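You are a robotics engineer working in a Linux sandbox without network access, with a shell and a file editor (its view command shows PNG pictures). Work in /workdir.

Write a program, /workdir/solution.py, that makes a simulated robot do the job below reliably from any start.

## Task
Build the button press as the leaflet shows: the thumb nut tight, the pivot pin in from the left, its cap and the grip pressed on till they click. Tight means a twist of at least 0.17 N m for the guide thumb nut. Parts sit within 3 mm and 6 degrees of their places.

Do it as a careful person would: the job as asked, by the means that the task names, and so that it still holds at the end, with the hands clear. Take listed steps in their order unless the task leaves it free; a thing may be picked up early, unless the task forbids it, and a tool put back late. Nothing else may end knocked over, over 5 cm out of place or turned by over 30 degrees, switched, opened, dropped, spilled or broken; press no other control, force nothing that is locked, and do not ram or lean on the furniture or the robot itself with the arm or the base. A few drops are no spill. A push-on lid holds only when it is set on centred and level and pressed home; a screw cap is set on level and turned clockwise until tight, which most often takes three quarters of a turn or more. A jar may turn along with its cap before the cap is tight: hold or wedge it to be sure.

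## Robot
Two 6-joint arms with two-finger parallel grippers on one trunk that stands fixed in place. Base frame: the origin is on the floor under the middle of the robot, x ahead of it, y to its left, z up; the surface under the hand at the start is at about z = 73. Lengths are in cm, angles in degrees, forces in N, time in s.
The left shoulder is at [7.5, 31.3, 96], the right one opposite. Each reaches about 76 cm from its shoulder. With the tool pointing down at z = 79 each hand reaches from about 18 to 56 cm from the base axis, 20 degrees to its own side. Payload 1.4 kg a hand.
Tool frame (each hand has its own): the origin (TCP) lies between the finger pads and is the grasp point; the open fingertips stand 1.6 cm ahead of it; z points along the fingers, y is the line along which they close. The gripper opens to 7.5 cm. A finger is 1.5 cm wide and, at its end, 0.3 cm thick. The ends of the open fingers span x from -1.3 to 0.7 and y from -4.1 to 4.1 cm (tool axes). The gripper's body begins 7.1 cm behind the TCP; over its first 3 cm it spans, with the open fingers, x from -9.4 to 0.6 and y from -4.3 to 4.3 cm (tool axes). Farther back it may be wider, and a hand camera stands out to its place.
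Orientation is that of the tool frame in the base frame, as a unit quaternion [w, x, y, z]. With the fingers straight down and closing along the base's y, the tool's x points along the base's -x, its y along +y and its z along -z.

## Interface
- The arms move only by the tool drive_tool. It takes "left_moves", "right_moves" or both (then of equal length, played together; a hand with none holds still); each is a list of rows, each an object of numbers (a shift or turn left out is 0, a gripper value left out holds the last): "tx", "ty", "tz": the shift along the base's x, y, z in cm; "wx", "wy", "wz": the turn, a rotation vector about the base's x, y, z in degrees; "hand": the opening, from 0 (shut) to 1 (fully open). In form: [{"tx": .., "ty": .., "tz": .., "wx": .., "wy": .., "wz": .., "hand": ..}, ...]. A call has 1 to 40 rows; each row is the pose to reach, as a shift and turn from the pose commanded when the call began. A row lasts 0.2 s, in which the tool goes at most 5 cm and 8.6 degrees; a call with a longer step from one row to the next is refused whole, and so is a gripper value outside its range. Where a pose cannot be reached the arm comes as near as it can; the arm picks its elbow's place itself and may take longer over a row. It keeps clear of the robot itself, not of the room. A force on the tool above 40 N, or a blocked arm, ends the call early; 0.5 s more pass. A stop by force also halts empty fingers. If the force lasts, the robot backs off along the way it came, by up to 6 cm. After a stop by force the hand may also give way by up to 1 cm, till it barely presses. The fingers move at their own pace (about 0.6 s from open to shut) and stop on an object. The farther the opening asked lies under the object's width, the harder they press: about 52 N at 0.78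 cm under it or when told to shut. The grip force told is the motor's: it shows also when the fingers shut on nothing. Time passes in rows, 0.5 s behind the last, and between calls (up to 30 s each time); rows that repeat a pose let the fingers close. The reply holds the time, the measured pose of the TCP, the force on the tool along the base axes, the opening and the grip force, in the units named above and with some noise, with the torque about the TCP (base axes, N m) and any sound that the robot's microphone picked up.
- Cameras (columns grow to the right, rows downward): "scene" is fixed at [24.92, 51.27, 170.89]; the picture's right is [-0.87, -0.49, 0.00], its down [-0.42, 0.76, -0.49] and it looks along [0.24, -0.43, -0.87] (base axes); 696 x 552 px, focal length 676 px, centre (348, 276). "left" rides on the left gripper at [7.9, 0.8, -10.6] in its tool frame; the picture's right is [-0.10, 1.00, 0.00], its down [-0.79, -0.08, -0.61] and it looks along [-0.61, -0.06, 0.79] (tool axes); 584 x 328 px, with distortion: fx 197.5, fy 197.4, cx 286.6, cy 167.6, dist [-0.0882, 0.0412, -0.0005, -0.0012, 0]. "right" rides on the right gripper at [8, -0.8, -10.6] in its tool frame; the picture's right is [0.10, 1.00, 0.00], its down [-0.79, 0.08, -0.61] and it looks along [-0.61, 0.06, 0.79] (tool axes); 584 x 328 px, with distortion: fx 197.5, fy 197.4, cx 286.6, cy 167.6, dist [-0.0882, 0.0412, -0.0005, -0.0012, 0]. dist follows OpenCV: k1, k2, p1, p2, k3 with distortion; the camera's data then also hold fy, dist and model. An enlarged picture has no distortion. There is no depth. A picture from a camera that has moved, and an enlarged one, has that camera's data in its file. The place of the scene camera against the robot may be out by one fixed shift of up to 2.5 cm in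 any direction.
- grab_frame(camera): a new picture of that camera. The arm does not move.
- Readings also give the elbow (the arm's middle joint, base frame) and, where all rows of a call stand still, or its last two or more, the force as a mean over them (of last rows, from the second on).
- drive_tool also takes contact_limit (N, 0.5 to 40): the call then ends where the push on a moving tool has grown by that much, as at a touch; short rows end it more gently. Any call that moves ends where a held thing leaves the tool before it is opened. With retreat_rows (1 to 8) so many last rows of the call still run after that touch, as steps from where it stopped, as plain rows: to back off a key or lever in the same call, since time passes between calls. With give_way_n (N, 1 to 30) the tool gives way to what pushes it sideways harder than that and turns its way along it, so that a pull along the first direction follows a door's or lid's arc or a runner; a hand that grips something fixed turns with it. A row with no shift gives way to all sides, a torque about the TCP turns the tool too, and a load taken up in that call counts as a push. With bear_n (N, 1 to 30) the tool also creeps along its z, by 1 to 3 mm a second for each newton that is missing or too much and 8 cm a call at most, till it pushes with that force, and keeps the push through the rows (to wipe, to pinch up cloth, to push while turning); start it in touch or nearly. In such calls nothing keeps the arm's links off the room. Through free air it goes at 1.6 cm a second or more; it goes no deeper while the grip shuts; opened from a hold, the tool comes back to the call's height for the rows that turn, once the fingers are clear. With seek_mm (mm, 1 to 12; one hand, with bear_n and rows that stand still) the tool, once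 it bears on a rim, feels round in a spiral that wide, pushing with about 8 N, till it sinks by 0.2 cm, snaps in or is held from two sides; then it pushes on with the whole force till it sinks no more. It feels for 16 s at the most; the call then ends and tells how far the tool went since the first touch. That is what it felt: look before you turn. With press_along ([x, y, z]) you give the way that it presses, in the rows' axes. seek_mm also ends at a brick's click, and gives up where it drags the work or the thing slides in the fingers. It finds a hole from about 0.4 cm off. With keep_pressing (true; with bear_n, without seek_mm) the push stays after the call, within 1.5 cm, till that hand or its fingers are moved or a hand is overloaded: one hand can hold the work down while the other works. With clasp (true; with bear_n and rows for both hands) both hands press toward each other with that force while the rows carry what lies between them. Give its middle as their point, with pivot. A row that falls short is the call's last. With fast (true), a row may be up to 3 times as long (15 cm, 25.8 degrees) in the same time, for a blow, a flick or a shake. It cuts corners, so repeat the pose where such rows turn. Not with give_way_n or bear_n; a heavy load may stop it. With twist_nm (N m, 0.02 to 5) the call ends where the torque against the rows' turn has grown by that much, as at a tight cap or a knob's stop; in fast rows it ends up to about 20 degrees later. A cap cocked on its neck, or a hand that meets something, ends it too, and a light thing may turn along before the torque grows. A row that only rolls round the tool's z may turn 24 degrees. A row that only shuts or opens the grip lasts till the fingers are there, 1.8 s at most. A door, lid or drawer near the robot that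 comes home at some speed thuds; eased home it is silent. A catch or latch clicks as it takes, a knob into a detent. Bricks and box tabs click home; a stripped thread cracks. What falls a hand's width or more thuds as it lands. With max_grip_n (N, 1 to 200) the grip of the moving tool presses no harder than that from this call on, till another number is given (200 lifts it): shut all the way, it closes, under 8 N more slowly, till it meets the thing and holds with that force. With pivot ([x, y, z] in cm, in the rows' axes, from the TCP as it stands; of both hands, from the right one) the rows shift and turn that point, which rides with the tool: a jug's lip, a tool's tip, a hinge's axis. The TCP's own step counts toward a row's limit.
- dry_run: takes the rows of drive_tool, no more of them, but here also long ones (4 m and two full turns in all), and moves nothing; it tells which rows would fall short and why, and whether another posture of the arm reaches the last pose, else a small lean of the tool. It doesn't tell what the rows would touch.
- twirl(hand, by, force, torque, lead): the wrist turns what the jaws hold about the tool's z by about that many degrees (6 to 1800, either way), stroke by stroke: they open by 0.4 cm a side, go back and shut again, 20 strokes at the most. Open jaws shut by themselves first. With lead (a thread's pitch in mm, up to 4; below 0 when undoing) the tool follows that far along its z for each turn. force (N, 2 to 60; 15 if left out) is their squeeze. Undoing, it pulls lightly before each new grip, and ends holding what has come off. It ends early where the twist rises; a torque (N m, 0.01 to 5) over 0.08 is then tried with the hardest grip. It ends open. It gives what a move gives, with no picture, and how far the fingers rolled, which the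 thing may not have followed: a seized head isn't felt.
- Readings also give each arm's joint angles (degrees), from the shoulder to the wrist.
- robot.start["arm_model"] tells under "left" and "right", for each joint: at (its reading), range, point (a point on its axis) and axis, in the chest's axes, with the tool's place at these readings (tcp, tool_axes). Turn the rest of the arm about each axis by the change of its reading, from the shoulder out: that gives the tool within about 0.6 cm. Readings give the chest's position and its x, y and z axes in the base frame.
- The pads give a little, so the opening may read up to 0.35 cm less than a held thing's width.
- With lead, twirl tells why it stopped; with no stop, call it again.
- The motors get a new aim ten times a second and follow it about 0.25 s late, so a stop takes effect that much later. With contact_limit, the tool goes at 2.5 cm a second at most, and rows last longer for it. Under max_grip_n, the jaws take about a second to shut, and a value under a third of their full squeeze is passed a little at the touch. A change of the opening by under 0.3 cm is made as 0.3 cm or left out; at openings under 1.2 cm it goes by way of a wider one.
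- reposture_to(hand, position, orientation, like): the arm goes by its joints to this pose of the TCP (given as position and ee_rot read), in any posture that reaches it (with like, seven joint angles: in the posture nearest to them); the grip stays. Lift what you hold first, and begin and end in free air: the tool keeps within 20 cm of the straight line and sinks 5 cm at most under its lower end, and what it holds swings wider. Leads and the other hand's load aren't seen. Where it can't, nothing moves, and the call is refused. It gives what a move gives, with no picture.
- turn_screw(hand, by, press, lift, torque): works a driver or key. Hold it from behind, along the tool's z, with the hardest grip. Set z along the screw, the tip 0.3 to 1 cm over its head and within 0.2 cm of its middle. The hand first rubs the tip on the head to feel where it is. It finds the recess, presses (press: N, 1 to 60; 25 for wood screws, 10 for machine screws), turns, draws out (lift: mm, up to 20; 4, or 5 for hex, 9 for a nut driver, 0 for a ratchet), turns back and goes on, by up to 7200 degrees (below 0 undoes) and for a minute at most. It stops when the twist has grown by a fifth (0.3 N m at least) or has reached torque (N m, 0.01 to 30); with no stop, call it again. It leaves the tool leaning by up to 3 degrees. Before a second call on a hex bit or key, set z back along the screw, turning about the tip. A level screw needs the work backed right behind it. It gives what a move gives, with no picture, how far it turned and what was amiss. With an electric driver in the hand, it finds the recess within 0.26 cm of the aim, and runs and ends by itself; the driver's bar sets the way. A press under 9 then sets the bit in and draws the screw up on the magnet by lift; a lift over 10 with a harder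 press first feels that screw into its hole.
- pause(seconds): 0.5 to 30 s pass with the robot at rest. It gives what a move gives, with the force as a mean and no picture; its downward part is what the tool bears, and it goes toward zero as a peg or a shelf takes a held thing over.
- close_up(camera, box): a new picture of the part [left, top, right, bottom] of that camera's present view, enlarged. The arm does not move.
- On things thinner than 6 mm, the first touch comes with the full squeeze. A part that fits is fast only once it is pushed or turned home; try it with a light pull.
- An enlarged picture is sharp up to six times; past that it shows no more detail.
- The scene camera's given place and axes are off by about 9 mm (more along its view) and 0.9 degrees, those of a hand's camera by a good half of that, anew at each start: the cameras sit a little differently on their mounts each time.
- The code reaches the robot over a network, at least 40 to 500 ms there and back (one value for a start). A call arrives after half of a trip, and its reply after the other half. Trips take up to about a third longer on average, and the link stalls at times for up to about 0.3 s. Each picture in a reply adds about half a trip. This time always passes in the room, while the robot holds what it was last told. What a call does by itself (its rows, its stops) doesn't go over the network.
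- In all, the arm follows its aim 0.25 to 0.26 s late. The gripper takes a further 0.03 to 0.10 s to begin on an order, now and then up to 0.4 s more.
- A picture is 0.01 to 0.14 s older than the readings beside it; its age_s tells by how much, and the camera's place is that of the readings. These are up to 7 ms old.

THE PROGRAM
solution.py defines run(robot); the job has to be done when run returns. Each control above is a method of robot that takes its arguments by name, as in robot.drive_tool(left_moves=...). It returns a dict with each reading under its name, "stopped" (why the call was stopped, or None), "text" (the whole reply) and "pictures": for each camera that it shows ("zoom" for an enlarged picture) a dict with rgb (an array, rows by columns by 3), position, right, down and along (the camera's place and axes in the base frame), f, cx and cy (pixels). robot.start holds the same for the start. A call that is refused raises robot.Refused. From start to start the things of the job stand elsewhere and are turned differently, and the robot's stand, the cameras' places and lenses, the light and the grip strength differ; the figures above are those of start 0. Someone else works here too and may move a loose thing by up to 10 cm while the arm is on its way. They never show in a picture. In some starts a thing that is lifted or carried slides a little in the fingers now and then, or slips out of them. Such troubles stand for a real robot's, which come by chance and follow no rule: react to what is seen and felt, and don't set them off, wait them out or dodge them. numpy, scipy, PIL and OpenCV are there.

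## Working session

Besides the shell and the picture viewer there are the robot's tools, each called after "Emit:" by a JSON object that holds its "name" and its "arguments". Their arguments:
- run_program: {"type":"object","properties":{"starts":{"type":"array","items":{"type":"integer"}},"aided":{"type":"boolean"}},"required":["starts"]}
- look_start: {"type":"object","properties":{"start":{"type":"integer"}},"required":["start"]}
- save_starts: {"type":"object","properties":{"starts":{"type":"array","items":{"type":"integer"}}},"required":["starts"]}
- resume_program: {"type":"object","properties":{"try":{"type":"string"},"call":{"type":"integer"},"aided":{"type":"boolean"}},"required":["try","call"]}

Start 0 reads:
t: 0.0
left_position: [24.04, 48.71, 99.02]
left_ee_rot: [-0.002, -0.003, 1.0, 0.005]
left_ft_force: [0.3, 0.1, 0.2]
left_torque: [0.0, -0.02, 0.03]
left_finger_gap: 7.51
left_gripper_force: 0.1
left_joint angles: [-39.5, 4.2, 0.0, 97.9, 77.6, 90.6, -39.2]
left_elbow: [9.01, 32.5, 122.31]
right_position: [28.15, -43.55, 98.99]
right_ee_rot: [-0.007, 0.001, 1.0, 0.001]
right_ft_force: [0.1, 0.9, -0.3]
right_torque: [-0.01, -0.03, -0.04]
right_finger_gap: 7.51
right_gripper_force: 0.0
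right_joint angles: [-26.9, 6.4, 0.0, 95.7, 78.7, 90.2, -26.8]
right_elbow: [10.37, -32.18, 122.21]
chest position: [-0.01, -0.01, 96.0]
chest axes: [[1.0, 0.0, 0.0], [0.0, 1.0, 0.0], [0.0, 0.0, 1.0]]
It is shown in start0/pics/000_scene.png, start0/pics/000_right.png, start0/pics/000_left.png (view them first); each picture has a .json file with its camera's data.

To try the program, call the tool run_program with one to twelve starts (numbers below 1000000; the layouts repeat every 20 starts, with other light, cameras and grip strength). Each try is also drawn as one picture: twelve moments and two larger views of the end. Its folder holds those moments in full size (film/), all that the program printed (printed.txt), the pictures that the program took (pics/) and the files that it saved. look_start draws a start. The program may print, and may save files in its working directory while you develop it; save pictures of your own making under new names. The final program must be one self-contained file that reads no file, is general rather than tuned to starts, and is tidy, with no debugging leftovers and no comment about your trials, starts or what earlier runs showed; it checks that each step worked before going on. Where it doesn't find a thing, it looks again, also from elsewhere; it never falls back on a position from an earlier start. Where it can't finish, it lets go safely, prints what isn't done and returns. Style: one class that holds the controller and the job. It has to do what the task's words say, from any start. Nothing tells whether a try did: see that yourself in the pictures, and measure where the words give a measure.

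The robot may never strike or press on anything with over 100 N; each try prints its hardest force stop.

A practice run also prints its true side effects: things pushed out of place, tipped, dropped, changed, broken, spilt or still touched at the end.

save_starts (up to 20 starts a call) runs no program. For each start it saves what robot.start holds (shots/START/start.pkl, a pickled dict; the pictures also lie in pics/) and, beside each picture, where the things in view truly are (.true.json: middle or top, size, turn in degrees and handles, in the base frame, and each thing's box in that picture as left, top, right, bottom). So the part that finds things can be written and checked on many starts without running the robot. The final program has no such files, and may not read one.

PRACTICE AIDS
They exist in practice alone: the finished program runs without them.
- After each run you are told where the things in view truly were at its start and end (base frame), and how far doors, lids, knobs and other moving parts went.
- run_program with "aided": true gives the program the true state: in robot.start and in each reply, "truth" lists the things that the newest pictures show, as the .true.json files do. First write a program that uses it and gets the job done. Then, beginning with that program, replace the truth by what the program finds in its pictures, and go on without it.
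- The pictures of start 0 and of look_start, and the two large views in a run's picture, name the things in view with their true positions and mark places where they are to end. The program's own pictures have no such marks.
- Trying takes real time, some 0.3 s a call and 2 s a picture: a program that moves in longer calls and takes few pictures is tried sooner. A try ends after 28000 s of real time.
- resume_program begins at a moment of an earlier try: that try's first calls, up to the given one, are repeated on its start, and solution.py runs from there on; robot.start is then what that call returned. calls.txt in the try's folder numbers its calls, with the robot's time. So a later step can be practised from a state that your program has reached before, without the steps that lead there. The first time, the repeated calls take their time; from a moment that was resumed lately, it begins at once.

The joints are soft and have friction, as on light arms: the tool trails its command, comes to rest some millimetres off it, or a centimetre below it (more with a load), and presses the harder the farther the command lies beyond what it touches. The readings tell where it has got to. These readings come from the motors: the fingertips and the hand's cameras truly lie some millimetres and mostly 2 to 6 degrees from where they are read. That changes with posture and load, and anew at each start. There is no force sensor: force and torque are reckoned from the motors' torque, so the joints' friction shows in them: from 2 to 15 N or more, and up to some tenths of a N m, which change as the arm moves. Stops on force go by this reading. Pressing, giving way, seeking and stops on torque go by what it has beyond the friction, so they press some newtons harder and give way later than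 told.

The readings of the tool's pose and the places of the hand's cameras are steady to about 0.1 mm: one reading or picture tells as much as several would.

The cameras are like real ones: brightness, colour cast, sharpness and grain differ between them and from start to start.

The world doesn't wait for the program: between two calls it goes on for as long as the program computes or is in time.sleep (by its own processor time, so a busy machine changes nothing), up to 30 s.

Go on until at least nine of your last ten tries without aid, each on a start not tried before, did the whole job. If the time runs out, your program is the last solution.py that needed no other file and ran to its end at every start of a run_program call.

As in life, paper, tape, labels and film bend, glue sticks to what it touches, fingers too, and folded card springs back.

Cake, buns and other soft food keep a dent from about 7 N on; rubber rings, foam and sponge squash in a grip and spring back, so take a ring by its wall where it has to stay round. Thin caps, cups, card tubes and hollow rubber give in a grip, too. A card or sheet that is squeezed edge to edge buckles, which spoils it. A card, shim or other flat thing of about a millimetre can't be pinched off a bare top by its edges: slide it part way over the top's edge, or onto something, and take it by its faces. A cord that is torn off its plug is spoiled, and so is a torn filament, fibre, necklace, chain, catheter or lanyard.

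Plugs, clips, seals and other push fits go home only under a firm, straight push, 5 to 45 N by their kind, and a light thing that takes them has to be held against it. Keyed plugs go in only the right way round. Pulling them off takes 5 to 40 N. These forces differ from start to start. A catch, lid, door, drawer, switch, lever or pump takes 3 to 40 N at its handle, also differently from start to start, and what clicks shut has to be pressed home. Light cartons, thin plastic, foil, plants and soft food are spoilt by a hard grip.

```bash
cd /workdir; ls -laR . | head -50; cat start0/pics/*.json; nproc; free -g; python3 -c "import cv2, scipy, numpy; print(cv2.__version__, scipy.__version__, numpy.__version__)"; pip list 2>/dev/null
```

```text
.:
total 16
drwxr-xr-x  4 agent agent 4096 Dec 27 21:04 .
drwxr-xr-x 22 root  root  4096 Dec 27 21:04 ..
drwxr-xr-x  2 agent agent 4096 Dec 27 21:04 pics
drwxr-xr-x  3 agent agent 4096 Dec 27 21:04 start0

./pics:
total 8
drwxr-xr-x 2 agent agent 4096 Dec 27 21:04 .
drwxr-xr-x 4 agent agent 4096 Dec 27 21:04 ..

./start0:
total 12
drwxr-xr-x 3 agent agent 4096 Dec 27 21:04 .
drwxr-xr-x 4 agent agent 4096 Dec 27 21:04 ..
drwxr-xr-x 2 agent agent 4096 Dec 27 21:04 pics

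./start0/pics:
total 1080
drwxr-xr-x 2 agent agent   4096 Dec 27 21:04 .
drwxr-xr-x 3 agent agent   4096 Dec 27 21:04 ..
-rw-r--r-- 1 agent agent    276 Jan  1  1970 000_left.json
-rw-r--r-- 1 agent agent 288081 Jan  1  1970 000_left.png
-rw-r--r-- 1 agent agent    276 Jan  1  1970 000_right.json
-rw-r--r-- 1 agent agent 271588 Jan  1  1970 000_right.png
-rw-r--r-- 1 agent agent    195 Jan  1  1970 000_scene.json
-rw-r--r-- 1 agent agent 517112 Jan  1  1970 000_scene.png
{"position": [16.11, 49.25, 109.69], "right": [0.092, 0.9957, 0.0124], "down": [0.7895, -0.0805, 0.6085], "along": [0.6069, -0.0462, -0.7935], "f": 197.5, "cx": 286.6, "cy": 167.6, "fy": 197.4, "dist": [-0.0882, 0.0412, -0.0005, -0.0012, 0], "model": "radial", "age_s": 0.131}{"position": [20.37, -44.45, 109.71], "right": [-0.0961, 0.9953, 0.0054], "down": [0.7952, 0.0735, 0.6018], "along": [0.5986, 0.062, -0.7986], "f": 197.5, "cx": 286.6, "cy": 167.6, "fy": 197.4, "dist": [-0.0882, 0.0412, -0.0005, -0.0012, 0], "model": "radial", "age_s": 0.136}{"position": [24.92, 51.27, 170.89], "right": [-0.8727, -0.4883, 0.0], "down": [-0.4249, 0.7594, -0.4928], "along": [0.2406, -0.43, -0.8701], "f": 676.5, "cx": 348.0, "cy": 276.0, "age_s": 0.112}2
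               total        used        free      shared  buff/cache   available
Mem:               3           0           3           0           0           3
Swap:              0           0           0
4.12.0 1.16.1 2.3.5
```

View /workdir/start0/pics/000_scene.png

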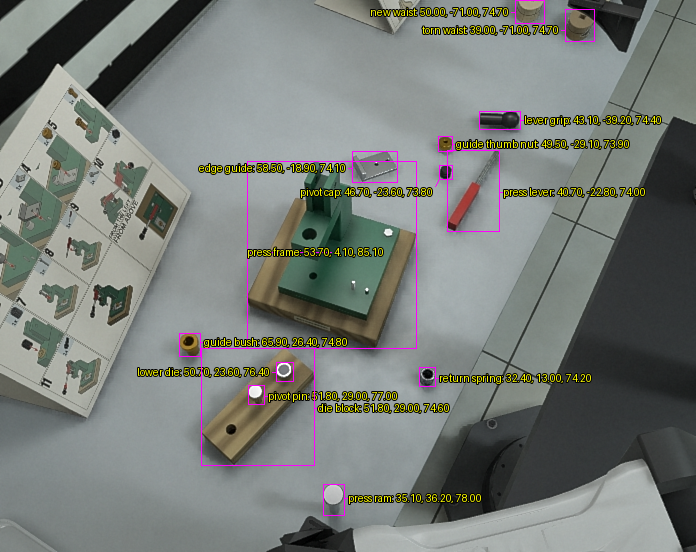

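View /workdir/start0/pics/000_right.png

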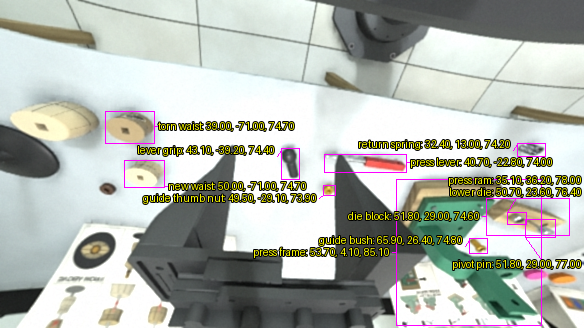

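View /workdir/start0/pics/000_left.png

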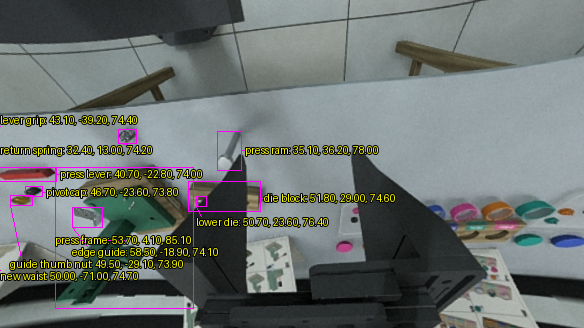

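```bash
cd /workdir; cat > solution.py <<'E'
import pickle
def run(robot):
    print({k:v for k,v in robot.start.items() if k!='pictures'})
    print(dir(robot))
    for box in ([0,50,200,250],[0,220,200,420],[20,60,136,176],[80,100,196,216],[0,140,116,256],[60,180,176,296],[0,230,116,346],[20,300,136,416],[0,310,116,426],
                [240,150,430,350],[280,160,396,252],[290,220,406,312],[420,100,536,192],[420,150,536,242],[340,120,456,212],[170,320,326,470],[300,440,416,532],[370,330,486,422]):
        r=robot.close_up(camera='scene',box=box)
        print(r['text'], r['pictures']['zoom']['rgb'].shape)
E
```

```text
(no output)
```

Emit:
{"name": "run_program", "arguments": {"starts": [0], "aided": true}}

```text
start 0: the program ran to its end; ended at 4 s after 18 calls; force stops 0; side effects: none; picture: runs/001_start0/film.png
truly, at the start (base frame, cm): press frame middle [53.7, 4.1, 85.1], turned -170.0 degrees; lower die middle [50.7, 23.6, 76.4], turned -101.0 degrees; guide bush middle [65.9, 26.4, 74.8], turned -135.0 degrees; return spring middle [32.4, 13.0, 74.2], turned -112.0 degrees; press ram middle [35.1, 36.2, 78.0], turned 2.0 degrees; press lever middle [40.7, -22.8, 74.0], turned -1.0 degrees; pivot pin middle [51.8, 29.0, 77.0], turned -101.0 degrees; edge guide middle [58.5, -18.9, 74.1], turned -127.0 degrees; pivot cap middle [46.7, -23.6, 73.8], turned -147.0 degrees; lever grip middle [43.1, -39.2, 74.4], turned 68.0 degrees; guide thumb nut middle [49.5, -29.1, 73.9], turned 0.0 degrees; torn waist middle [39.0, -71.0, 74.7], turned -90.0 degrees; die block middle [51.8, 29.0, 74.6], turned -101.0 degrees; new waist middle [50.0, -71.0, 74.7], turned -90.0 degrees
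truly, at the end (base frame, cm): press frame middle [53.7, 4.1, 85.1], turned -170.0 degrees; lower die middle [50.7, 23.6, 76.4], turned -101.0 degrees; guide bush middle [65.9, 26.4, 74.8], turned -135.0 degrees; return spring middle [32.4, 13.0, 74.2], turned -112.0 degrees; press ram middle [35.1, 36.2, 78.0], turned 2.0 degrees; press lever middle [40.7, -22.8, 74.0], turned -1.0 degrees; pivot pin middle [51.8, 29.0, 77.0], turned -101.0 degrees; edge guide middle [58.5, -18.9, 74.1], turned -127.0 degrees; pivot cap middle [46.7, -23.6, 73.8], turned -147.0 degrees; lever grip middle [43.1, -39.2, 74.4], turned 68.0 degrees; guide thumb nut middle [49.5, -29.1, 73.9], turned 0.0 degrees; torn waist middle [39.0, -71.0, 74.7], turned -90.0 degrees; die block middle [51.8, 29.0, 74.6], turned -101.0 degrees; new waist middle [50.0, -71.0, 74.7], turned -90.0 degrees
.6362, 0.7715, 0.0], [0.7715, 0.6362, 0.0042], [0.0038, -0.0113, 0.9999]], 'slides': [False, False, False, False, False, False, False], 'tcp': [24.04, 48.72, 3.03], 'tool_axes': [[-1.0, -0.0058, 0.0038], [-0.0057, 0.9999, 0.0113], [-0.0038, 0.0113, -0.9999]]}, 'right': {'at': [-26.9, 6.36, 0.0, 95.74, 78.66, 90.24, -26.83], 'range': [[-148.0, 173.0], [-88.0, 118.0], [0.0, 0.0], [2.0, 175.0], [-88.0, 88.0], [2.0, 178.0], [-118.0, 118.0]], 'point': [[6.0, -30.0, -4.09], [7.78, -30.9, 0.0], [7.78, -30.9, 0.0], [10.39, -32.23, 26.24], [32.88, -43.63, 26.97], [36.31, -45.38, 19.52], [32.74, -43.58, 16.04]], 'axis': [[0.0, 0.0, 1.0], [0.4524, 0.8918, 0.0], [0.0, 0.0, 0.0], [0.4524, 0.8918, 0.0], [0.4524, 0.8918, 0.0], [-0.8917, 0.4524, 0.0133], [-0.0137, 0.0023, -0.9999]], 'slides': [False, False, False, False, False, False, False], 'tcp': [28.16, -43.55, 3.0], 'tool_axes': [[-0.9999, 0.0012, 0.0137], [0.0012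, 1.0, 0.0023], [-0.0137, 0.0023, -0.9999]]}}}
['Refused', '__class__', '__delattr__', '__dict__', '__dir__', '__doc__', '__eq__', '__firstlineno__', '__format__', '__ge__', '__getattr__', '__getattribute__', '__getstate__', '__gt__', '__hash__', '__init__', '__init_subclass__', '__le__', '__lt__', '__module__', '__ne__', '__new__', '__reduce__', '__reduce_ex__', '__repr__', '__setattr__', '__sizeof__', '__static_attributes__', '__str__', '__subclasshook__', '__weakref__', '_answer', '_n', 'start']
2.76 times; it has an f, cx and cy of its own (552, 696, 3)
2.76 times; it has an f, cx and cy of its own (552, 696, 3)
4.76 times; it has an f, cx and cy of its own (552, 696, 3)
4.76 times; it has an f, cx and cy of its own (552, 696, 3)
4.76 times; it has an f, cx and cy of its own (552, 696, 3)
4.76 times; it has an f, cx and cy of its own (552, 696, 3)
4.76 times; it has an f, cx and cy of its own (552, 696, 3)
4.76 times; it has an f, cx and cy of its own (552, 696, 3)
4.76 times; it has an f, cx and cy of its own (552, 696, 3)
2.76 times; it has an f, cx and cy of its own (552, 696, 3)
6.00 times; it has an f, cx and cy of its own (552, 696, 3)
6.00 times; it has an f, cx and cy of its own (552, 696, 3)
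6.00 times; it has an f, cx and cy of its own (552, 696, 3)
6.00 times; it has an f, cx and cy of its own (552, 696, 3)
6.00 times; it has an f, cx and cy of its own (552, 696, 3)
3.68 times; it has an f, cx and cy of its own (552, 696, 3)
6.00 times; it has an f, cx and cy of its own (552, 696, 3)
6.00 times; it has an f, cx and cy of its own (552, 696, 3)
```

Emit:
{"name": "save_starts", "arguments": {"starts": [0,1,2,3,4,5,6,7,8,9,10,11,12,13,14,15,16,17,18,19]}}

```text
shots/0: start.pkl, pics/000_scene.true.json, pics/000_right.true.json, pics/000_left.true.json
shots/1: start.pkl, pics/000_scene.true.json, pics/000_right.true.json, pics/000_left.true.json
shots/2: start.pkl, pics/000_scene.true.json, pics/000_right.true.json, pics/000_left.true.json
shots/3: start.pkl, pics/000_scene.true.json, pics/000_right.true.json, pics/000_left.true.json
shots/4: start.pkl, pics/000_scene.true.json, pics/000_right.true.json, pics/000_left.true.json
shots/5: start.pkl, pics/000_scene.true.json, pics/000_right.true.json, pics/000_left.true.json
shots/6: start.pkl, pics/000_scene.true.json, pics/000_right.true.json, pics/000_left.true.json
shots/7: start.pkl, pics/000_scene.true.json, pics/000_right.true.json, pics/000_left.true.json
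shots/8: start.pkl, pics/000_scene.true.json, pics/000_right.true.json, pics/000_left.true.json
shots/9: start.pkl, pics/000_scene.true.json, pics/000_right.true.json, pics/000_left.true.json
shots/10: start.pkl, pics/000_scene.true.json, pics/000_right.true.json, pics/000_left.true.json
shots/11: start.pkl, pics/000_scene.true.json, pics/000_right.true.json, pics/000_left.true.json
shots/12: start.pkl, pics/000_scene.true.json, pics/000_right.true.json, pics/000_left.true.json
shots/13: start.pkl, pics/000_scene.true.json, pics/000_right.true.json, pics/000_left.true.json
shots/14: start.pkl, pics/000_scene.true.json, pics/000_right.true.json, pics/000_left.true.json
shots/15: start.pkl, pics/000_scene.true.json, pics/000_right.true.json, pics/000_left.true.json
shots/16: start.pkl, pics/000_scene.true.json, pics/000_right.true.json, pics/000_left.true.json
shots/17: start.pkl, pics/000_scene.true.json, pics/000_right.true.json, pics/000_left.true.json
shots/18: start.pkl, pics/000_scene.true.json, pics/000_right.true.json, pics/000_left.true.json
shots/19: start.pkl, pics/000_scene.true.json, pics/000_right.true.json, pics/000_left.true.json
```

```bash
cd /workdir; ls -R runs/001_start0 | head -80; cat runs/001_start0/printed.txt | head -c 6000; cat shots/0/pics/000_scene.true.json
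```

```text
runs/001_start0:
calls.txt
film
film.png
pics
printed.txt
solution.py

runs/001_start0/film:
00_0s.png
01_0s.png
02_0s.png
03_0s.png
04_0s.png
05_0s.png
06_4s.png
07_4s.png
08_4s.png
09_4s.png
10_4s.png
11_4s.png

runs/001_start0/pics:
000_left.json
000_left.png
000_right.json
000_right.png
000_scene.json
000_scene.png
001_zoom.json
001_zoom.png
002_zoom.json
002_zoom.png
003_zoom.json
003_zoom.png
004_zoom.json
004_zoom.png
005_zoom.json
005_zoom.png
006_zoom.json
006_zoom.png
007_zoom.json
007_zoom.png
008_zoom.json
008_zoom.png
009_zoom.json
009_zoom.png
010_zoom.json
010_zoom.png
011_zoom.json
011_zoom.png
012_zoom.json
012_zoom.png
013_zoom.json
013_zoom.png
014_zoom.json
014_zoom.png
015_zoom.json
015_zoom.png
016_zoom.json
016_zoom.png
017_zoom.json
017_zoom.png
018_zoom.json
018_zoom.png
{'stopped': None, 'text': 't: 0.0\nleft_position: [24.04, 48.71, 99.02]\nleft_ee_rot: [-0.002, -0.003, 1.0, 0.005]\nleft_ft_force: [0.3, 0.1, 0.2]\nleft_torque: [0.0, -0.02, 0.03]\nleft_finger_gap: 7.51\nleft_gripper_force: 0.1\nleft_joint angles: [-39.5, 4.2, 0.0, 97.9, 77.6, 90.6, -39.2]\nleft_elbow: [9.01, 32.5, 122.31]\nright_position: [28.15, -43.55, 98.99]\nright_ee_rot: [-0.007, 0.001, 1.0, 0.001]\nright_ft_force: [0.1, 0.9, -0.3]\nright_torque: [-0.01, -0.03, -0.04]\nright_finger_gap: 7.51\nright_gripper_force: 0.0\nright_joint angles: [-26.9, 6.4, 0.0, 95.7, 78.7, 90.2, -26.8]\nright_elbow: [10.37, -32.18, 122.21]\nchest position: [-0.01, -0.01, 96.0]\nchest axes: [[1.0, 0.0, 0.0], [0.0, 1.0, 0.0], [0.0, 0.0, 1.0]]', 't': 0.0, 'left_position': [24.04, 48.71, 99.02], 'left_ee_rot': [-0.002, -0.003, 1.0, 0.005], 'left_ft_force': [0.3, 0.1, 0.2], 'left_torque': [0.0, -0.02, 0.03], 'left_finger_gap': 7.51, 'left_gripper_force': 0.1, 'left_joint angles': [-39.5,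 4.2, 0.0, 97.9, 77.6, 90.6, -39.2], 'left_elbow': [9.01, 32.5, 122.31], 'right_position': [28.15, -43.55, 98.99], 'right_ee_rot': [-0.007, 0.001, 1.0, 0.001], 'right_ft_force': [0.1, 0.9, -0.3], 'right_torque': [-0.01, -0.03, -0.04], 'right_finger_gap': 7.51, 'right_gripper_force': 0.0, 'right_joint angles': [-26.9, 6.4, 0.0, 95.7, 78.7, 90.2, -26.8], 'right_elbow': [10.37, -32.18, 122.21], 'chest position': [-0.01, -0.01, 96.0], 'chest axes': [[1.0, 0.0, 0.0], [0.0, 1.0, 0.0], [0.0, 0.0, 1.0]], 'truth': [{'name': 'press frame', 'centre': [53.7, 4.1, 85.1], 'size': [21.5, 20.5, 24.2], 'yaw': -170.0, 'tilt': 0, 'foot_top_z': [73.0, 97.1]}, {'name': 'lower die', 'centre': [50.7, 23.6, 76.4], 'size': [2.4, 2.4, 2.7], 'yaw': -101.0, 'tilt': 0, 'foot_top_z': [75.1, 77.8]}, {'name': 'guide bush', 'centre': [65.9, 26.4, 74.8], 'size': [2.8, 2.8, 3.6], 'yaw': -135.0, 'tilt': 0, 'foot_top_z': [73.0, 76.6]}, {'name': 'return spring', 'centre': [32.4, 13.0, 74.2], 'size': [2.2, 2.2, 2.4], 'yaw': -112.0, 'tilt': 0, 'foot_top_z': [73.0, 75.4]}, {'name': 'press ram', 'centre': [35.1, 36.2, 78.0], 'size': [2.6, 2.6, 10.0], 'yaw': 2.0, 'tilt': 0, 'foot_top_z': [73.0, 83.0]}, {'name': 'press lever', 'centre': [40.7, -22.8, 74.0], 'size': [1.6, 2.0, 18.8], 'yaw': -1.0, 'tilt': 90, 'foot_top_z': [73.0, 75.0]}, {'name': 'pivot pin', 'centre': [51.8, 29.0, 77.0], 'size': [2.0, 2.0, 6.4], 'yaw': -101.0, 'tilt': 180, 'foot_top_z': [73.8, 80.2]}, {'name': 'edge guide', 'centre': [58.5, -18.9, 74.1], 'size': [6.9, 4.4, 2.2], 'yaw': -127.0, 'tilt': 0, 'foot_top_z': [73.0, 75.2]}, {'name': 'pivot cap', 'centre': [46.7, -23.6, 73.8], 'size': [2.0, 2.0, 1.7], 'yaw': -147.0, 'tilt': 0, 'foot_top_z': [73.0, 74.7]}, {'name': 'lever grip', 'centre': [43.1, -39.2, 74.4], 'size': [3.3, 3.3, 7.2], 'yaw':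 68.0, 'tilt': 84, 'foot_top_z': [72.3, 76.6]}, {'name': 'guide thumb nut', 'centre': [49.5, -29.1, 73.9], 'size': [2.5, 2.5, 1.9], 'yaw': 0.0, 'tilt': 0, 'foot_top_z': [73.0, 74.9]}, {'name': 'torn waist', 'centre': [39.0, -71.0, 74.7], 'size': [6.9, 5.0, 3.4], 'yaw': -90.0, 'tilt': 0, 'foot_top_z': [73.0, 76.4]}, {'name': 'die block', 'centre': [51.8, 29.0, 74.6], 'size': [17.0, 6.0, 3.2], 'yaw': -101.0, 'tilt': 0, 'foot_top_z': [73.0, 76.2]}, {'name': 'new waist', 'centre': [50.0, -71.0, 74.7], 'size': [6.9, 5.0, 3.4], 'yaw': -90.0, 'tilt': 0, 'foot_top_z': [73.0, 76.4]}], 'arm_model': {'left': {'at': [-39.51, 4.19, 0.0, 97.94, 77.62, 90.64, -39.18], 'range': [[-148.0, 173.0], [-88.0, 118.0], [0.0, 0.0], [2.0, 175.0], [-88.0, 88.0], [2.0, 178.0], [-118.0, 118.0]], 'point': [[6.0, 30.0, -4.09], [7.54, 31.27, 0.0], [7.54, 31.27, 0.0], [9.03, 32.5, 26.33], [28.49, 48.54, 27.04], [31.56, 51.08, 19.66], [28.49, 48.6, 16.12]], 'axis': [[0.0, 0.0, -1.0], [-0.6362, 0.7715, 0.0], [0.0, 0.0, 0.0], [-0.6362, 0.7715, 0.0], [-0.6362, 0.7715, 0.0], [0.7715, 0.6362, 0.0042], [0.0038, -0.0113, 0.9999]], 'slides': [False, False, False, False, False, False, False], 'tcp': [24.04, 48.72, 3.03], 'tool_axes': [[-1.0, -0.0058, 0.0038], [-0.0057, 0.9999, 0.0113], [-0.0038, 0.0113, -0.9999]]}, 'right': {'at': [-26.9, 6.36, 0.0, 95.74, 78.66, 90.24, -26.83], 'range': [[-148.0, 173.0], [-88.0, 118.0], [0.0, 0.0], [2.0, 175.0], [-88.0, 88.0], [2.0, 178.0], [-118.0, 118.0]], 'point': [[6.0, -30.0, -4.09], [7.78, -30.9, 0.0], [7.78, -30.9, 0.0], [10.39, -32.23, 26.24], [32.88, -43.63, 26.97], [36.31, -45.38, 19.52], [32.74, -43.58, 16.04]], 'axis': [[0.0, 0.0, 1.0], [0.4524, 0.8918, 0.0], [0.0, 0.0, 0.0], [0.4524, 0.8918, 0.0], [0.4524, 0.8918, 0.0], [-0.8917, 0.4524, 0.0133], [-0.0137, 0.0023, -0.9999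]], 'slides': [False, False, False, False, False, False, False], 'tcp': [28.16, -43.55, 3.0], 'tool_axes': [[-0.9999, 0.0012, 0.0137], [0.0012, 1.0, 0.0023], [-0.0137, 0.0023, -0.9999]]}}}
['Refused', '__class__', '__delattr__', '__dict__', '__dir__', '__doc__', '__eq__', '__firstlineno__', '__format__', '__ge__', '__getattr__', '__getattribute__', '__getstate__', '__gt__', '__hash__', '__init__', '__init_subclass__', '__le__', '__lt__', '__module__', '__ne__', '__new__', '__reduce__', '__reduce_ex__', '__repr__', '__setattr__', '__sizeof__', '__static_attributes__', '__str__', '__subclasshook__', '__weakref__', '_answer', '_n', 'start']
2.76 times; it has an f, cx and cy of its own (552, 696, 3)
2.76 times; it has an f, cx and cy of its own (552, 696, 3)
4.76 times; it has an f, cx and cy of its own (552, 696, 3)
4.76 times; it has an f, cx and cy of its own (552, 696, 3)
4.76 times; it has an f, cx and cy of its own (552, 696, 3)
4.76 times; it has an f, cx and cy of its own (552, 696, 3)
4.76 times; it has an f, cx and cy of its own (552, 696, 3)
4.76 times; it has an f, cx and cy of its own (552, 696, 3)
4.76 times; it has an f, cx and cy of its own (552, 696, 3)
2.76 times; it has an f, cx and cy of its own (552, 696, 3)
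6.00 times; it has an f, cx and cy of its own (552, 696, 3)
6.00 times; it has an f, cx and cy of its own (552, 696, 3)
6.00 times; it has an f, cx and cy of its own ({"time_s": 0.0, "things": [{"name": "press frame", "centre": [53.7, 4.1, 85.1], "size": [21.5, 20.5, 24.2], "yaw": -170.0, "tilt": 0, "foot_top_z": [73.0, 97.1], "box": [247, 161, 416, 348]}, {"name": "lower die", "centre": [50.7, 23.6, 76.4], "size": [2.4, 2.4, 2.7], "yaw": -101.0, "tilt": 0, "foot_top_z": [75.1, 77.8], "box": [276, 362, 293, 381]}, {"name": "guide bush", "centre": [65.9, 26.4, 74.8], "size": [2.8, 2.8, 3.6], "yaw": -135.0, "tilt": 0, "foot_top_z": [73.0, 76.6], "box": [179, 333, 200, 356]}, {"name": "return spring", "centre": [32.4, 13.0, 74.2], "size": [2.2, 2.2, 2.4], "yaw": -112.0, "tilt": 0, "foot_top_z": [73.0, 75.4], "box": [419, 367, 435, 386]}, {"name": "press ram", "centre": [35.1, 36.2, 78.0], "size": [2.6, 2.6, 10.0], "yaw": 2.0, "tilt": 0, "foot_top_z": [73.0, 83.0], "box": [323, 484, 344, 515]}, {"name": "press lever", "centre": [40.7, -22.8, 74.0], "size": [1.6, 2.0, 18.8], "yaw": -1.0, "tilt": 90, "foot_top_z": [73.0, 75.0], "box": [447, 150, 499, 231]}, {"name": "pivot pin", "centre": [51.8, 29.0, 77.0], "size": [2.0, 2.0, 6.4], "yaw": -101.0, "tilt": 180, "foot_top_z": [73.8, 80.2], "box": [248, 385, 264, 404]}, {"name": "edge guide", "centre": [58.5, -18.9, 74.1], "size": [6.9, 4.4, 2.2], "yaw": -127.0, "tilt": 0, "foot_top_z": [73.0, 75.2], "box": [352, 151, 397, 182]}, {"name": "pivot cap", "centre": [46.7, -23.6, 73.8], "size": [2.0, 2.0, 1.7], "yaw": -147.0, "tilt": 0, "foot_top_z": [73.0, 74.7], "box": [439, 165, 452, 179]}, {"name": "lever grip", "centre": [43.1, -39.2, 74.4], "size": [3.3, 3.3, 7.2], "yaw": 68.0, "tilt": 84, "foot_top_z": [72.3, 76.6], "box": [479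, 111, 520, 129]}, {"name": "guide thumb nut", "centre": [49.5, -29.1, 73.9], "size": [2.5, 2.5, 1.9], "yaw": 0.0, "tilt": 0, "foot_top_z": [73.0, 74.9], "box": [438, 136, 452, 151]}, {"name": "torn waist", "centre": [39.0, -71.0, 74.7], "size": [6.9, 5.0, 3.4], "yaw": -90.0, "tilt": 0, "foot_top_z": [73.0, 76.4], "box": [565, 9, 594, 41]}, {"name": "die block", "centre": [51.8, 29.0, 74.6], "size": [17.0, 6.0, 3.2], "yaw": -101.0, "tilt": 0, "foot_top_z": [73.0, 76.2], "box": [201, 348, 314, 465]}, {"name": "new waist", "centre": [50.0, -71.0, 74.7], "size": [6.9, 5.0, 3.4], "yaw": -90.0, "tilt": 0, "foot_top_z": [73.0, 76.4], "box": [515, 0, 544, 23]}]}
```

View /workdir/runs/001_start0/film.png

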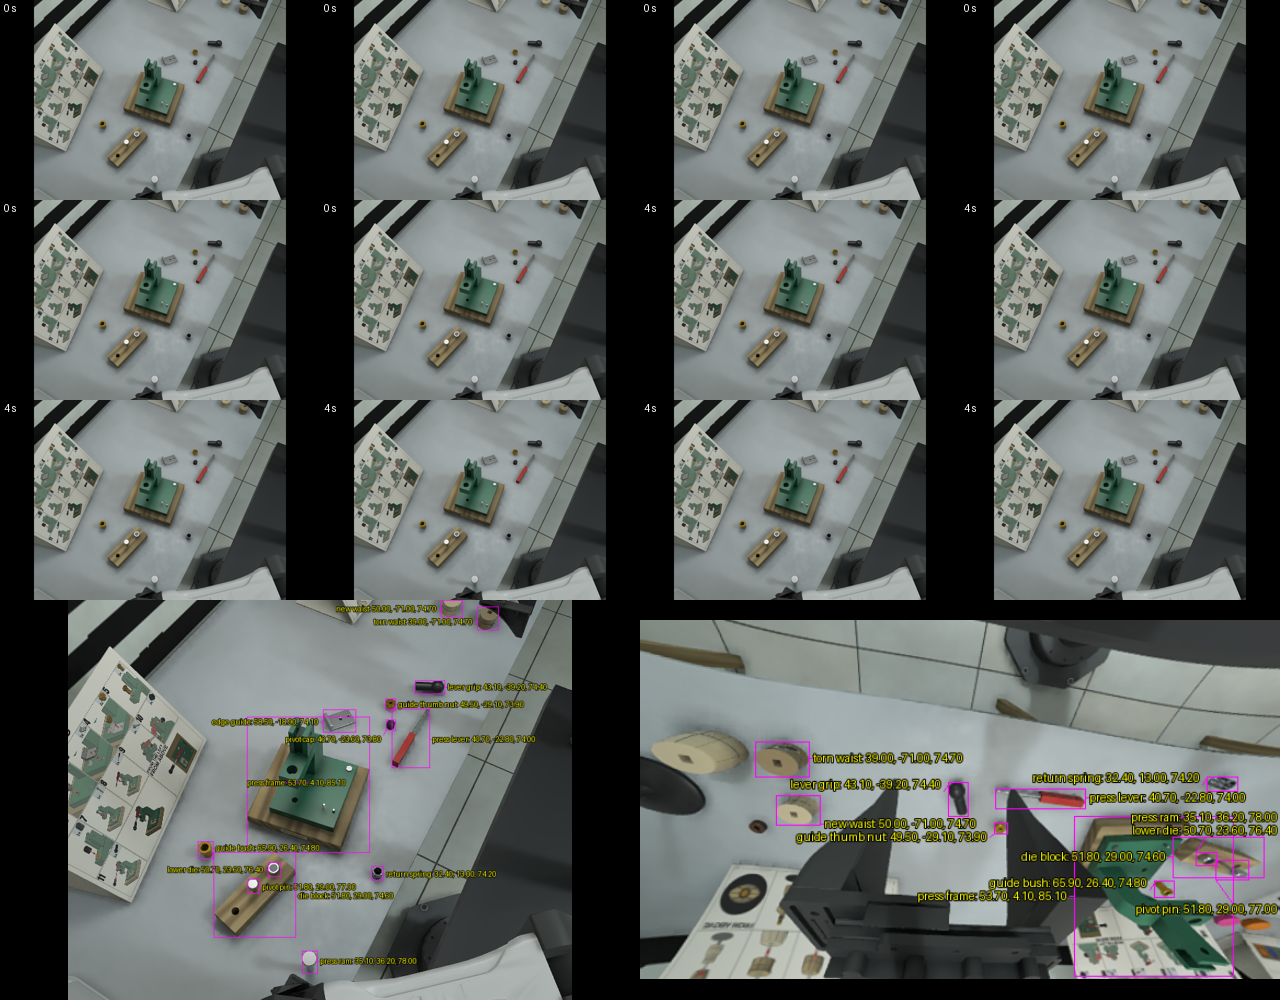

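View /workdir/runs/001_start0/pics/001_zoom.png

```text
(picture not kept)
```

View /workdir/runs/001_start0/pics/002_zoom.png

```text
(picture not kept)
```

View /workdir/runs/001_start0/pics/010_zoom.png

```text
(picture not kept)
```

```bash
cd /workdir; ls shots/0/pics; cat > /tmp/m.py <<'E'
import cv2, numpy as np, pickle
ims=[]
for i in range(20):
    s=pickle.load(open(f'shots/{i}/start.pkl','rb'))
    p=s['pictures']['scene']
    im=p['rgb'][:,:,::-1].copy()
    cv2.putText(im,str(i),(10,40),0,1.3,(0,255,255),3)
    ims.append(im)
    print(i,im.shape,p['position'],p['along'],p['f'],s['left_position'],s['right_position'])
for k in range(0,20,4):
    cv2.imwrite(f'/tmp/sc{k//4}.png',np.vstack([np.hstack(ims[k:k+2]),np.hstack(ims[k+2:k+4])]))
E
python3 /tmp/m.py
cat > /tmp/t.py <<'E'
import json
names=None
D={}
for i in range(20):
    T={}
    for c in ['scene','left','right']:
        for t in json.load(open(f'shots/{i}/pics/000_{c}.true.json'))['things']:
            T.setdefault(t['name'],t)
    for n,t in T.items(): D.setdefault(n,[]).append((i,t))
for n,l in D.items():
    print(n,set(tuple(t['size']) for i,t in l))
    if len(l)>10:
        print('   '+' | '.join(f"{i}:{t['centre']} {t['yaw']:.0f}/{t['tilt']}" for i,t in l))
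E
python3 /tmp/t.py
```

```text
000_left.json
000_left.png
000_left.true.json
000_right.json
000_right.png
000_right.true.json
000_scene.json
000_scene.png
000_scene.true.json
0 (552, 696, 3) [ 24.92  51.27 170.89] [ 0.2406 -0.43   -0.8701] 676.5 [24.04, 48.71, 99.02] [28.15, -43.55, 98.99]
1 (552, 696, 3) [ 21.69  85.41 179.16] [ 0.2671 -0.6335 -0.7261] 758.3 [30.37, 13.63, 99.16] [25.85, -46.16, 98.76]
2 (552, 696, 3) [ 18.89  53.78 167.29] [ 0.3275 -0.4071 -0.8526] 569.7 [26.32, 46.65, 102.75] [31.05, -12.64, 98.71]
3 (552, 696, 3) [ 11.74 -16.53 182.81] [ 0.2963  0.168  -0.9402] 618.9 [27.92, 43.04, 100.69] [29.84, -14.96, 98.71]
4 (552, 696, 3) [ 17.78   7.45 186.35] [ 0.1992 -0.1147 -0.9732] 590.7 [26.44, 46.07, 99.05] [26.21, -46.68, 98.91]
5 (552, 696, 3) [  1.87 -30.85 209.39] [ 0.2712  0.277  -0.9218] 720.3 [27.51, 44.59, 98.84] [30.29, -13.93, 99.18]
6 (552, 696, 3) [-10.33  50.57 197.04] [ 0.4086 -0.4071 -0.8169] 758.3 [29.27, 41.24, 98.85] [31.9, -23.23, 99.15]
7 (552, 696, 3) [ 25.45 -19.97 182.  ] [ 0.2121  0.2204 -0.9521] 584.9 [30.83, 12.85, 98.71] [25.16, -47.79, 102.72]
8 (552, 696, 3) [ -6.61 116.71 205.41] [ 0.3298 -0.6259 -0.7067] 758.3 [23.93, 48.87, 98.5] [28.16, -43.54, 98.36]
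9 (552, 696, 3) [ 30.76  60.35 157.22] [ 0.1564 -0.6262 -0.7638] 599.2 [25.66, 9.07, 102.27] [26.07, -46.45, 103.02]
10 (552, 696, 3) [ 15.39 113.01 154.11] [ 0.2867 -0.816  -0.5018] 758.3 [30.65, 12.83, 99.25] [30.4, -13.6, 99.18]
11 (552, 696, 3) [ 32.97  72.81 153.49] [ 0.1951 -0.7124 -0.6741] 636.0 [25.98, 46.61, 102.69] [26.52, -45.8, 98.99]
12 (552, 696, 3) [ -6.11  31.9  164.75] [ 0.5514 -0.382  -0.7416] 682.7 [27.3, 44.69, 98.57] [33.61, -20.72, 98.68]
13 (552, 696, 3) [-10.41  87.4  223.81] [ 0.3194 -0.5273 -0.7874] 758.3 [26.43, 6.93, 99.29] [29.29, -16.03, 101.94]
14 (552, 696, 3) [  2.02  15.87 213.74] [ 0.2729 -0.2    -0.941 ] 758.3 [27.32, 3.96, 99.26] [21.93, -49.87, 103.36]
15 (552, 696, 3) [ 16.39  45.61 167.48] [ 0.3622 -0.5059 -0.7828] 748.4 [28.29, 42.94, 98.33] [23.26, -49.02, 103.18]
16 (552, 696, 3) [ 17.74 -80.42 140.18] [ 0.1926  0.7325 -0.653 ] 555.0 [27.15, 45.03, 102.18] [24.9, -12.16, 103.62]
17 (552, 696, 3) [ 11.24  93.56 167.67] [ 0.2568 -0.7455 -0.615 ] 758.3 [27.15, 4.85, 99.26] [29.26, -26.43, 99.13]
18 (552, 696, 3) [-49.27  84.33 203.42] [ 0.5429 -0.483  -0.6869] 758.3 [25.68, 47.4, 99.03] [26.73, -45.26, 98.83]
19 (552, 696, 3) [ 20.98 -21.5  179.38] [ 0.1949  0.2247 -0.9547] 555.6 [28.42, 43.38, 102.03] [33.63, -20.75, 99.23]
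press frame {(21.5, 20.5, 24.2)}
   0:[53.7, 4.1, 85.1] -170/0 | 1:[51.7, -5.7, 85.1] -13/0 | 2:[55.3, -4.8, 85.1] -90/0 | 3:[49.3, -12.7, 85.1] -87/0 | 4:[52.7, -7.7, 85.1] 168/0 | 5:[63.6, -10.0, 85.1] -15/0 | 6:[59.2, -26.2, 85.1] -12/0 | 7:[62.1, -14.6, 85.1] -94/0 | 8:[53.9, 0.5, 85.1] -90/0 | 9:[62.0, -15.2, 85.1] -19/0 | 10:[60.0, -12.8, 85.1] -9/0 | 11:[65.4, -14.0, 85.1] -92/0 | 12:[54.0, -9.7, 85.1] -91/0 | 13:[66.9, -31.0, 85.1] -81/0 | 14:[39.9, -15.8, 85.1] 90/0 | 15:[52.6, -16.3, 85.1] -79/0 | 16:[55.1, -12.9, 85.1] -2/0 | 17:[46.9, -14.5, 85.1] 179/0 | 18:[53.6, -2.4, 85.1] -102/0 | 19:[41.7, -12.4, 85.1] 168/0
lower die {(2.4, 2.4, 2.7)}
   0:[50.7, 23.6, 76.4] -101/0 | 1:[53.2, 13.9, 76.4] -87/0 | 2:[60.2, 15.4, 76.4] -63/0 | 3:[45.3, 7.1, 76.4] -87/0 | 4:[55.6, 12.5, 76.4] -73/0 | 5:[61.2, 9.7, 76.4] -84/0 | 6:[55.7, 4.3, 76.4] -79/0 | 7:[44.4, 2.3, 76.4] -109/0 | 8:[53.8, 25.8, 76.4] -57/0 | 9:[51.5, 6.7, 76.4] -73/0 | 10:[55.7, 10.9, 76.4] -82/0 | 11:[55.7, 18.9, 76.4] -104/0 | 12:[47.6, 16.0, 76.4] -117/0 | 13:[51.6, 8.4, 76.4] -67/0 | 14:[56.9, 1.6, 76.4] -69/0 | 15:[45.0, 1.7, 76.4] -114/0 | 16:[51.3, 4.0, 76.4] -94/0 | 17:[50.1, 7.4, 76.4] -98/0 | 18:[49.3, 17.4, 76.4] -82/0 | 19:[61.4, 9.6, 76.4] -81/0
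guide bush {(2.8, 2.8, 3.6)}
   0:[65.9, 26.4, 74.8] -135/0 | 1:[45.1, 13.9, 74.8] -98/0 | 2:[36.0, 6.5, 74.8] -124/0 | 3:[34.0, 21.4, 74.8] -100/0 | 4:[37.9, 23.2, 74.8] -123/0 | 5:[33.8, 4.1, 74.8] -1/0 | 6:[41.4, 5.5, 74.8] 66/0 | 7:[41.7, 24.5, 74.8] 120/0 | 8:[68.0, 18.2, 74.8] 65/0 | 9:[36.7, 31.6, 74.8] -108/0 | 10:[39.9, 30.4, 74.8] 153/0 | 11:[38.1, 18.3, 74.8] -114/0 | 12:[38.1, 2.4, 74.8] 161/0 | 13:[36.2, 33.5, 74.8] -135/0 | 14:[30.8, 3.9, 74.8] 50/0 | 15:[45.9, 20.4, 74.8] -98/0 | 16:[50.9, 24.2, 74.8] 82/0 | 17:[29.4, -17.5, 74.8] -23/0 | 18:[36.8, 33.0, 74.8] 23/0 | 19:[39.7, 4.0, 74.8] -93/0
return spring {(2.2, 2.2, 2.4)}
   0:[32.4, 13.0, 74.2] -112/0 | 1:[61.7, 10.2, 74.2] 133/0 | 2:[46.9, 12.0, 74.2] -127/0 | 3:[29.9, -4.2, 74.2] 41/0 | 4:[35.0, 4.1, 74.2] -68/0 | 5:[36.3, 32.0, 74.2] 33/0 | 6:[28.6, -5.5, 74.2] 37/0 | 7:[43.9, -10.9, 74.2] -163/0 | 8:[33.0, 36.1, 74.2] -37/0 | 9:[37.0, 15.2, 74.2] -69/0 | 10:[42.3, 12.7, 74.2] 146/0 | 11:[42.3, -9.7, 74.2] -27/0 | 12:[53.1, 6.9, 74.2] -116/0 | 13:[37.9, 28.0, 74.2] -30/0 | 14:[58.7, -20.1, 74.2] -87/0 | 15:[60.1, 26.6, 74.2] 177/0 | 16:[36.5, 13.7, 74.2] -118/0 | 17:[58.7, -0.2, 74.2] -152/0 | 18:[46.7, 36.9, 74.2] -70/0 | 19:[34.8, 3.8, 74.2] 170/0
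press ram {(2.6, 2.6, 10.0)}
   0:[35.1, 36.2, 78.0] 2/0 | 1:[41.1, 29.5, 78.0] -163/0 | 2:[37.9, 29.9, 78.0] -144/0 | 3:[52.9, 21.7, 78.0] 144/0 | 4:[67.5, 24.3, 78.0] -103/0 | 5:[46.9, 33.1, 78.0] -10/0 | 6:[46.2, 13.4, 78.0] 60/0 | 7:[55.9, 24.8, 78.0] 96/0 | 8:[43.0, 35.0, 78.0] 120/0 | 9:[32.7, 25.1, 78.0] -40/0 | 10:[32.1, 29.3, 78.0] -123/0 | 11:[62.5, 28.8, 78.0] -42/0 | 12:[59.6, 26.8, 78.0] 88/0 | 13:[44.1, 28.5, 78.0] 171/0 | 14:[46.0, 15.4, 78.0] 76/0 | 15:[58.4, 13.9, 78.0] -147/0 | 16:[38.2, 28.6, 78.0] -142/0 | 17:[43.1, 24.6, 78.0] 123/0 | 18:[51.6, 29.2, 78.0] -165/0 | 19:[40.5, 27.2, 78.0] -113/0
press lever {(1.6, 2.0, 18.8)}
   0:[40.7, -22.8, 74.0] -1/90 | 1:[35.7, -30.1, 74.0] 11/90 | 2:[43.3, -29.5, 74.0] 17/90 | 3:[34.8, -25.6, 74.0] -2/90 | 4:[36.9, -27.3, 74.0] 2/90 | 5:[42.7, -19.4, 74.0] -5/90 | 6:[35.6, -31.1, 74.0] 3/90 | 7:[43.7, -34.9, 74.0] 4/90 | 8:[34.7, -15.4, 74.0] 28/90 | 9:[37.0, -31.6, 74.0] -13/90 | 10:[34.5, -27.6, 74.0] 0/90 | 11:[32.5, -24.1, 74.0] -6/90 | 12:[41.1, -35.8, 74.0] -2/90 | 13:[38.0, -26.7, 74.0] -1/90 | 14:[32.2, -38.7, 74.0] -23/90 | 15:[34.6, -44.0, 74.0] 17/90 | 16:[34.6, -31.0, 74.0] -6/90 | 17:[30.1, -39.1, 74.0] -28/90 | 18:[39.0, -27.8, 74.0] 2/90 | 19:[41.2, -38.8, 74.0] 21/90
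pivot pin {(2.0, 2.0, 6.4)}
   0:[51.8, 29.0, 77.0] -101/180 | 1:[53.0, 19.4, 77.0] -87/180 | 2:[57.7, 20.2, 77.0] -63/180 | 3:[45.1, 12.6, 77.0] -87/180 | 4:[53.9, 17.8, 77.0] -73/180 | 5:[60.6, 15.1, 77.0] -84/180 | 6:[54.7, 9.7, 77.0] -79/180 | 7:[46.3, 7.5, 77.0] -109/180 | 8:[50.9, 30.4, 77.0] -57/180 | 9:[49.8, 12.0, 77.0] -73/180 | 10:[54.9, 16.4, 77.0] -82/180 | 11:[57.1, 24.2, 77.0] -104/180 | 12:[50.1, 20.9, 77.0] -117/180 | 13:[49.5, 13.5, 77.0] -67/180 | 14:[54.9, 6.8, 77.0] -69/180 | 15:[47.3, 6.7, 77.0] -114/180 | 16:[51.8, 9.5, 77.0] -94/180 | 17:[50.9, 12.9, 77.0] -98/180 | 18:[48.6, 22.8, 77.0] -82/180 | 19:[60.5, 15.0, 77.0] -81/180
edge guide {(6.9, 4.4, 2.2)}
   0:[58.5, -18.9, 74.1] -127/0 | 1:[73.7, -26.5, 74.1] -77/0 | 2:[33.1, -31.0, 74.1] 118/0 | 3:[39.9, -54.3, 74.1] -12/0 | 4:[72.0, -46.7, 74.1] 36/0 | 5:[52.9, -29.7, 74.1] -59/0 | 6:[66.3, -48.2, 74.1] -58/0 | 7:[67.7, -38.6, 74.1] -23/0 | 8:[55.4, -22.5, 74.1] -77/0 | 9:[61.1, -42.3, 74.1] -95/0 | 10:[42.1, -13.2, 74.1] -92/0 | 11:[53.4, 7.2, 74.1] -171/0 | 12:[59.1, -28.4, 74.1] 142/0 | 13:[38.3, -5.3, 74.1] -66/0 | 14:[42.8, -52.5, 74.1] 37/0 | 15:[44.2, -37.2, 74.1] 140/0 | 16:[27.6, -13.2, 74.1] 139/0 | 17:[42.3, -54.4, 74.1] -64/0 | 18:[60.3, -23.8, 74.1] -103/0 | 19:[69.0, -23.4, 74.1] -55/0
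pivot cap {(2.0, 2.0, 1.7)}
   0:[46.7, -23.6, 73.8] -147/0 | 1:[52.7, -29.3, 73.8] 89/0 | 2:[65.2, -19.9, 73.8] -95/0 | 3:[49.3, -30.1, 73.8] 38/0 | 4:[54.9, -26.8, 73.8] 25/0 | 5:[35.1, -29.2, 73.8] 150/0 | 6:[41.0, -17.9, 73.8] -30/0 | 7:[45.4, -21.1, 73.8] 81/0 | 9:[44.8, -9.8, 73.8] 96/0 | 10:[31.7, -5.8, 73.8] -27/0 | 11:[37.0, -14.0, 73.8] 0/0 | 12:[42.8, -23.5, 73.8] -103/0 | 13:[43.6, -33.0, 73.8] 122/0 | 14:[44.7, -32.0, 73.8] 20/0 | 15:[66.5, -33.7, 73.8] 165/0 | 16:[37.8, -13.0, 73.8] 56/0 | 17:[32.9, -23.1, 73.8] 143/0 | 18:[44.7, -29.8, 73.8] 30/0 | 19:[51.3, -32.2, 73.8] -121/0
lever grip {(3.3, 3.3, 7.2)}
   0:[43.1, -39.2, 74.4] 68/84 | 1:[46.2, -32.4, 74.4] 27/84 | 2:[56.0, -34.9, 74.4] 178/84 | 3:[56.9, -38.7, 74.4] 19/84 | 4:[58.3, -35.4, 74.4] -27/84 | 5:[38.6, -41.7, 74.4] -132/84 | 6:[37.1, -48.1, 74.4] -71/84 | 7:[55.1, -44.2, 74.4] 36/84 | 8:[42.0, -30.2, 74.4] 123/84 | 9:[53.1, -51.1, 74.4] 3/84 | 10:[45.9, -31.4, 74.4] -54/84 | 11:[59.0, -41.0, 74.4] 118/84 | 12:[51.7, -53.9, 74.4] -112/84 | 13:[44.2, -42.3, 74.4] 168/84 | 14:[58.6, -60.3, 74.4] 104/84 | 15:[58.5, -42.4, 74.4] 90/84 | 16:[30.7, -46.8, 74.4] 118/84 | 17:[53.5, -41.7, 74.4] 109/84 | 18:[51.6, -43.5, 74.4] 59/84 | 19:[53.2, -45.6, 74.4] 103/84
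guide thumb nut {(2.5, 2.5, 1.9)}
   0:[49.5, -29.1, 73.9] 0/0 | 1:[61.5, -23.9, 73.9] -149/0 | 2:[50.7, -23.4, 73.9] -113/0 | 3:[32.7, -42.9, 73.9] -13/0 | 4:[45.7, -26.8, 73.9] -115/0 | 5:[43.2, -34.5, 73.9] -172/0 | 6:[52.3, -43.8, 73.9] 140/0 | 7:[54.9, -32.3, 73.9] -132/0 | 8:[45.2, -18.1, 73.9] -73/0 | 9:[56.3, -33.6, 73.9] 155/0 | 10:[40.9, -22.7, 73.9] 36/0 | 11:[48.3, -20.8, 73.9] -177/0 | 12:[58.4, -36.2, 73.9] -70/0 | 13:[29.7, -38.6, 73.9] 57/0 | 14:[61.8, -33.5, 73.9] 48/0 | 15:[53.4, -33.8, 73.9] 26/0 | 16:[47.7, -42.8, 73.9] 169/0 | 17:[45.8, -47.0, 73.9] -127/0 | 18:[32.1, -35.0, 73.9] -27/0 | 19:[59.7, -33.7, 73.9] 80/0
torn waist {(6.9, 5.0, 3.4)}
die block {(17.0, 6.0, 3.2)}
   0:[51.8, 29.0, 74.6] -101/0 | 1:[53.0, 19.4, 74.6] -87/0 | 3:[45.1, 12.6, 74.6] -87/0 | 7:[46.3, 7.5, 74.6] -109/0 | 8:[50.9, 30.4, 74.6] -57/0 | 9:[49.8, 12.0, 74.6] -73/0 | 10:[54.9, 16.4, 74.6] -82/0 | 12:[50.1, 20.9, 74.6] -117/0 | 13:[49.5, 13.5, 74.6] -67/0 | 14:[54.9, 6.8, 74.6] -69/0 | 17:[50.9, 12.9, 74.6] -98/0 | 18:[48.6, 22.8, 74.6] -82/0
new waist {(6.9, 5.0, 3.4)}
pink coat button {(2.1, 2.1, 1.5)}
blue coat button {(2.1, 2.1, 1.5)}
black coat button {(2.1, 2.1, 1.5)}
teal coat button {(2.1, 2.1, 1.5)}
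shallow button tray {(17.0, 17.0, 1.6)}
```

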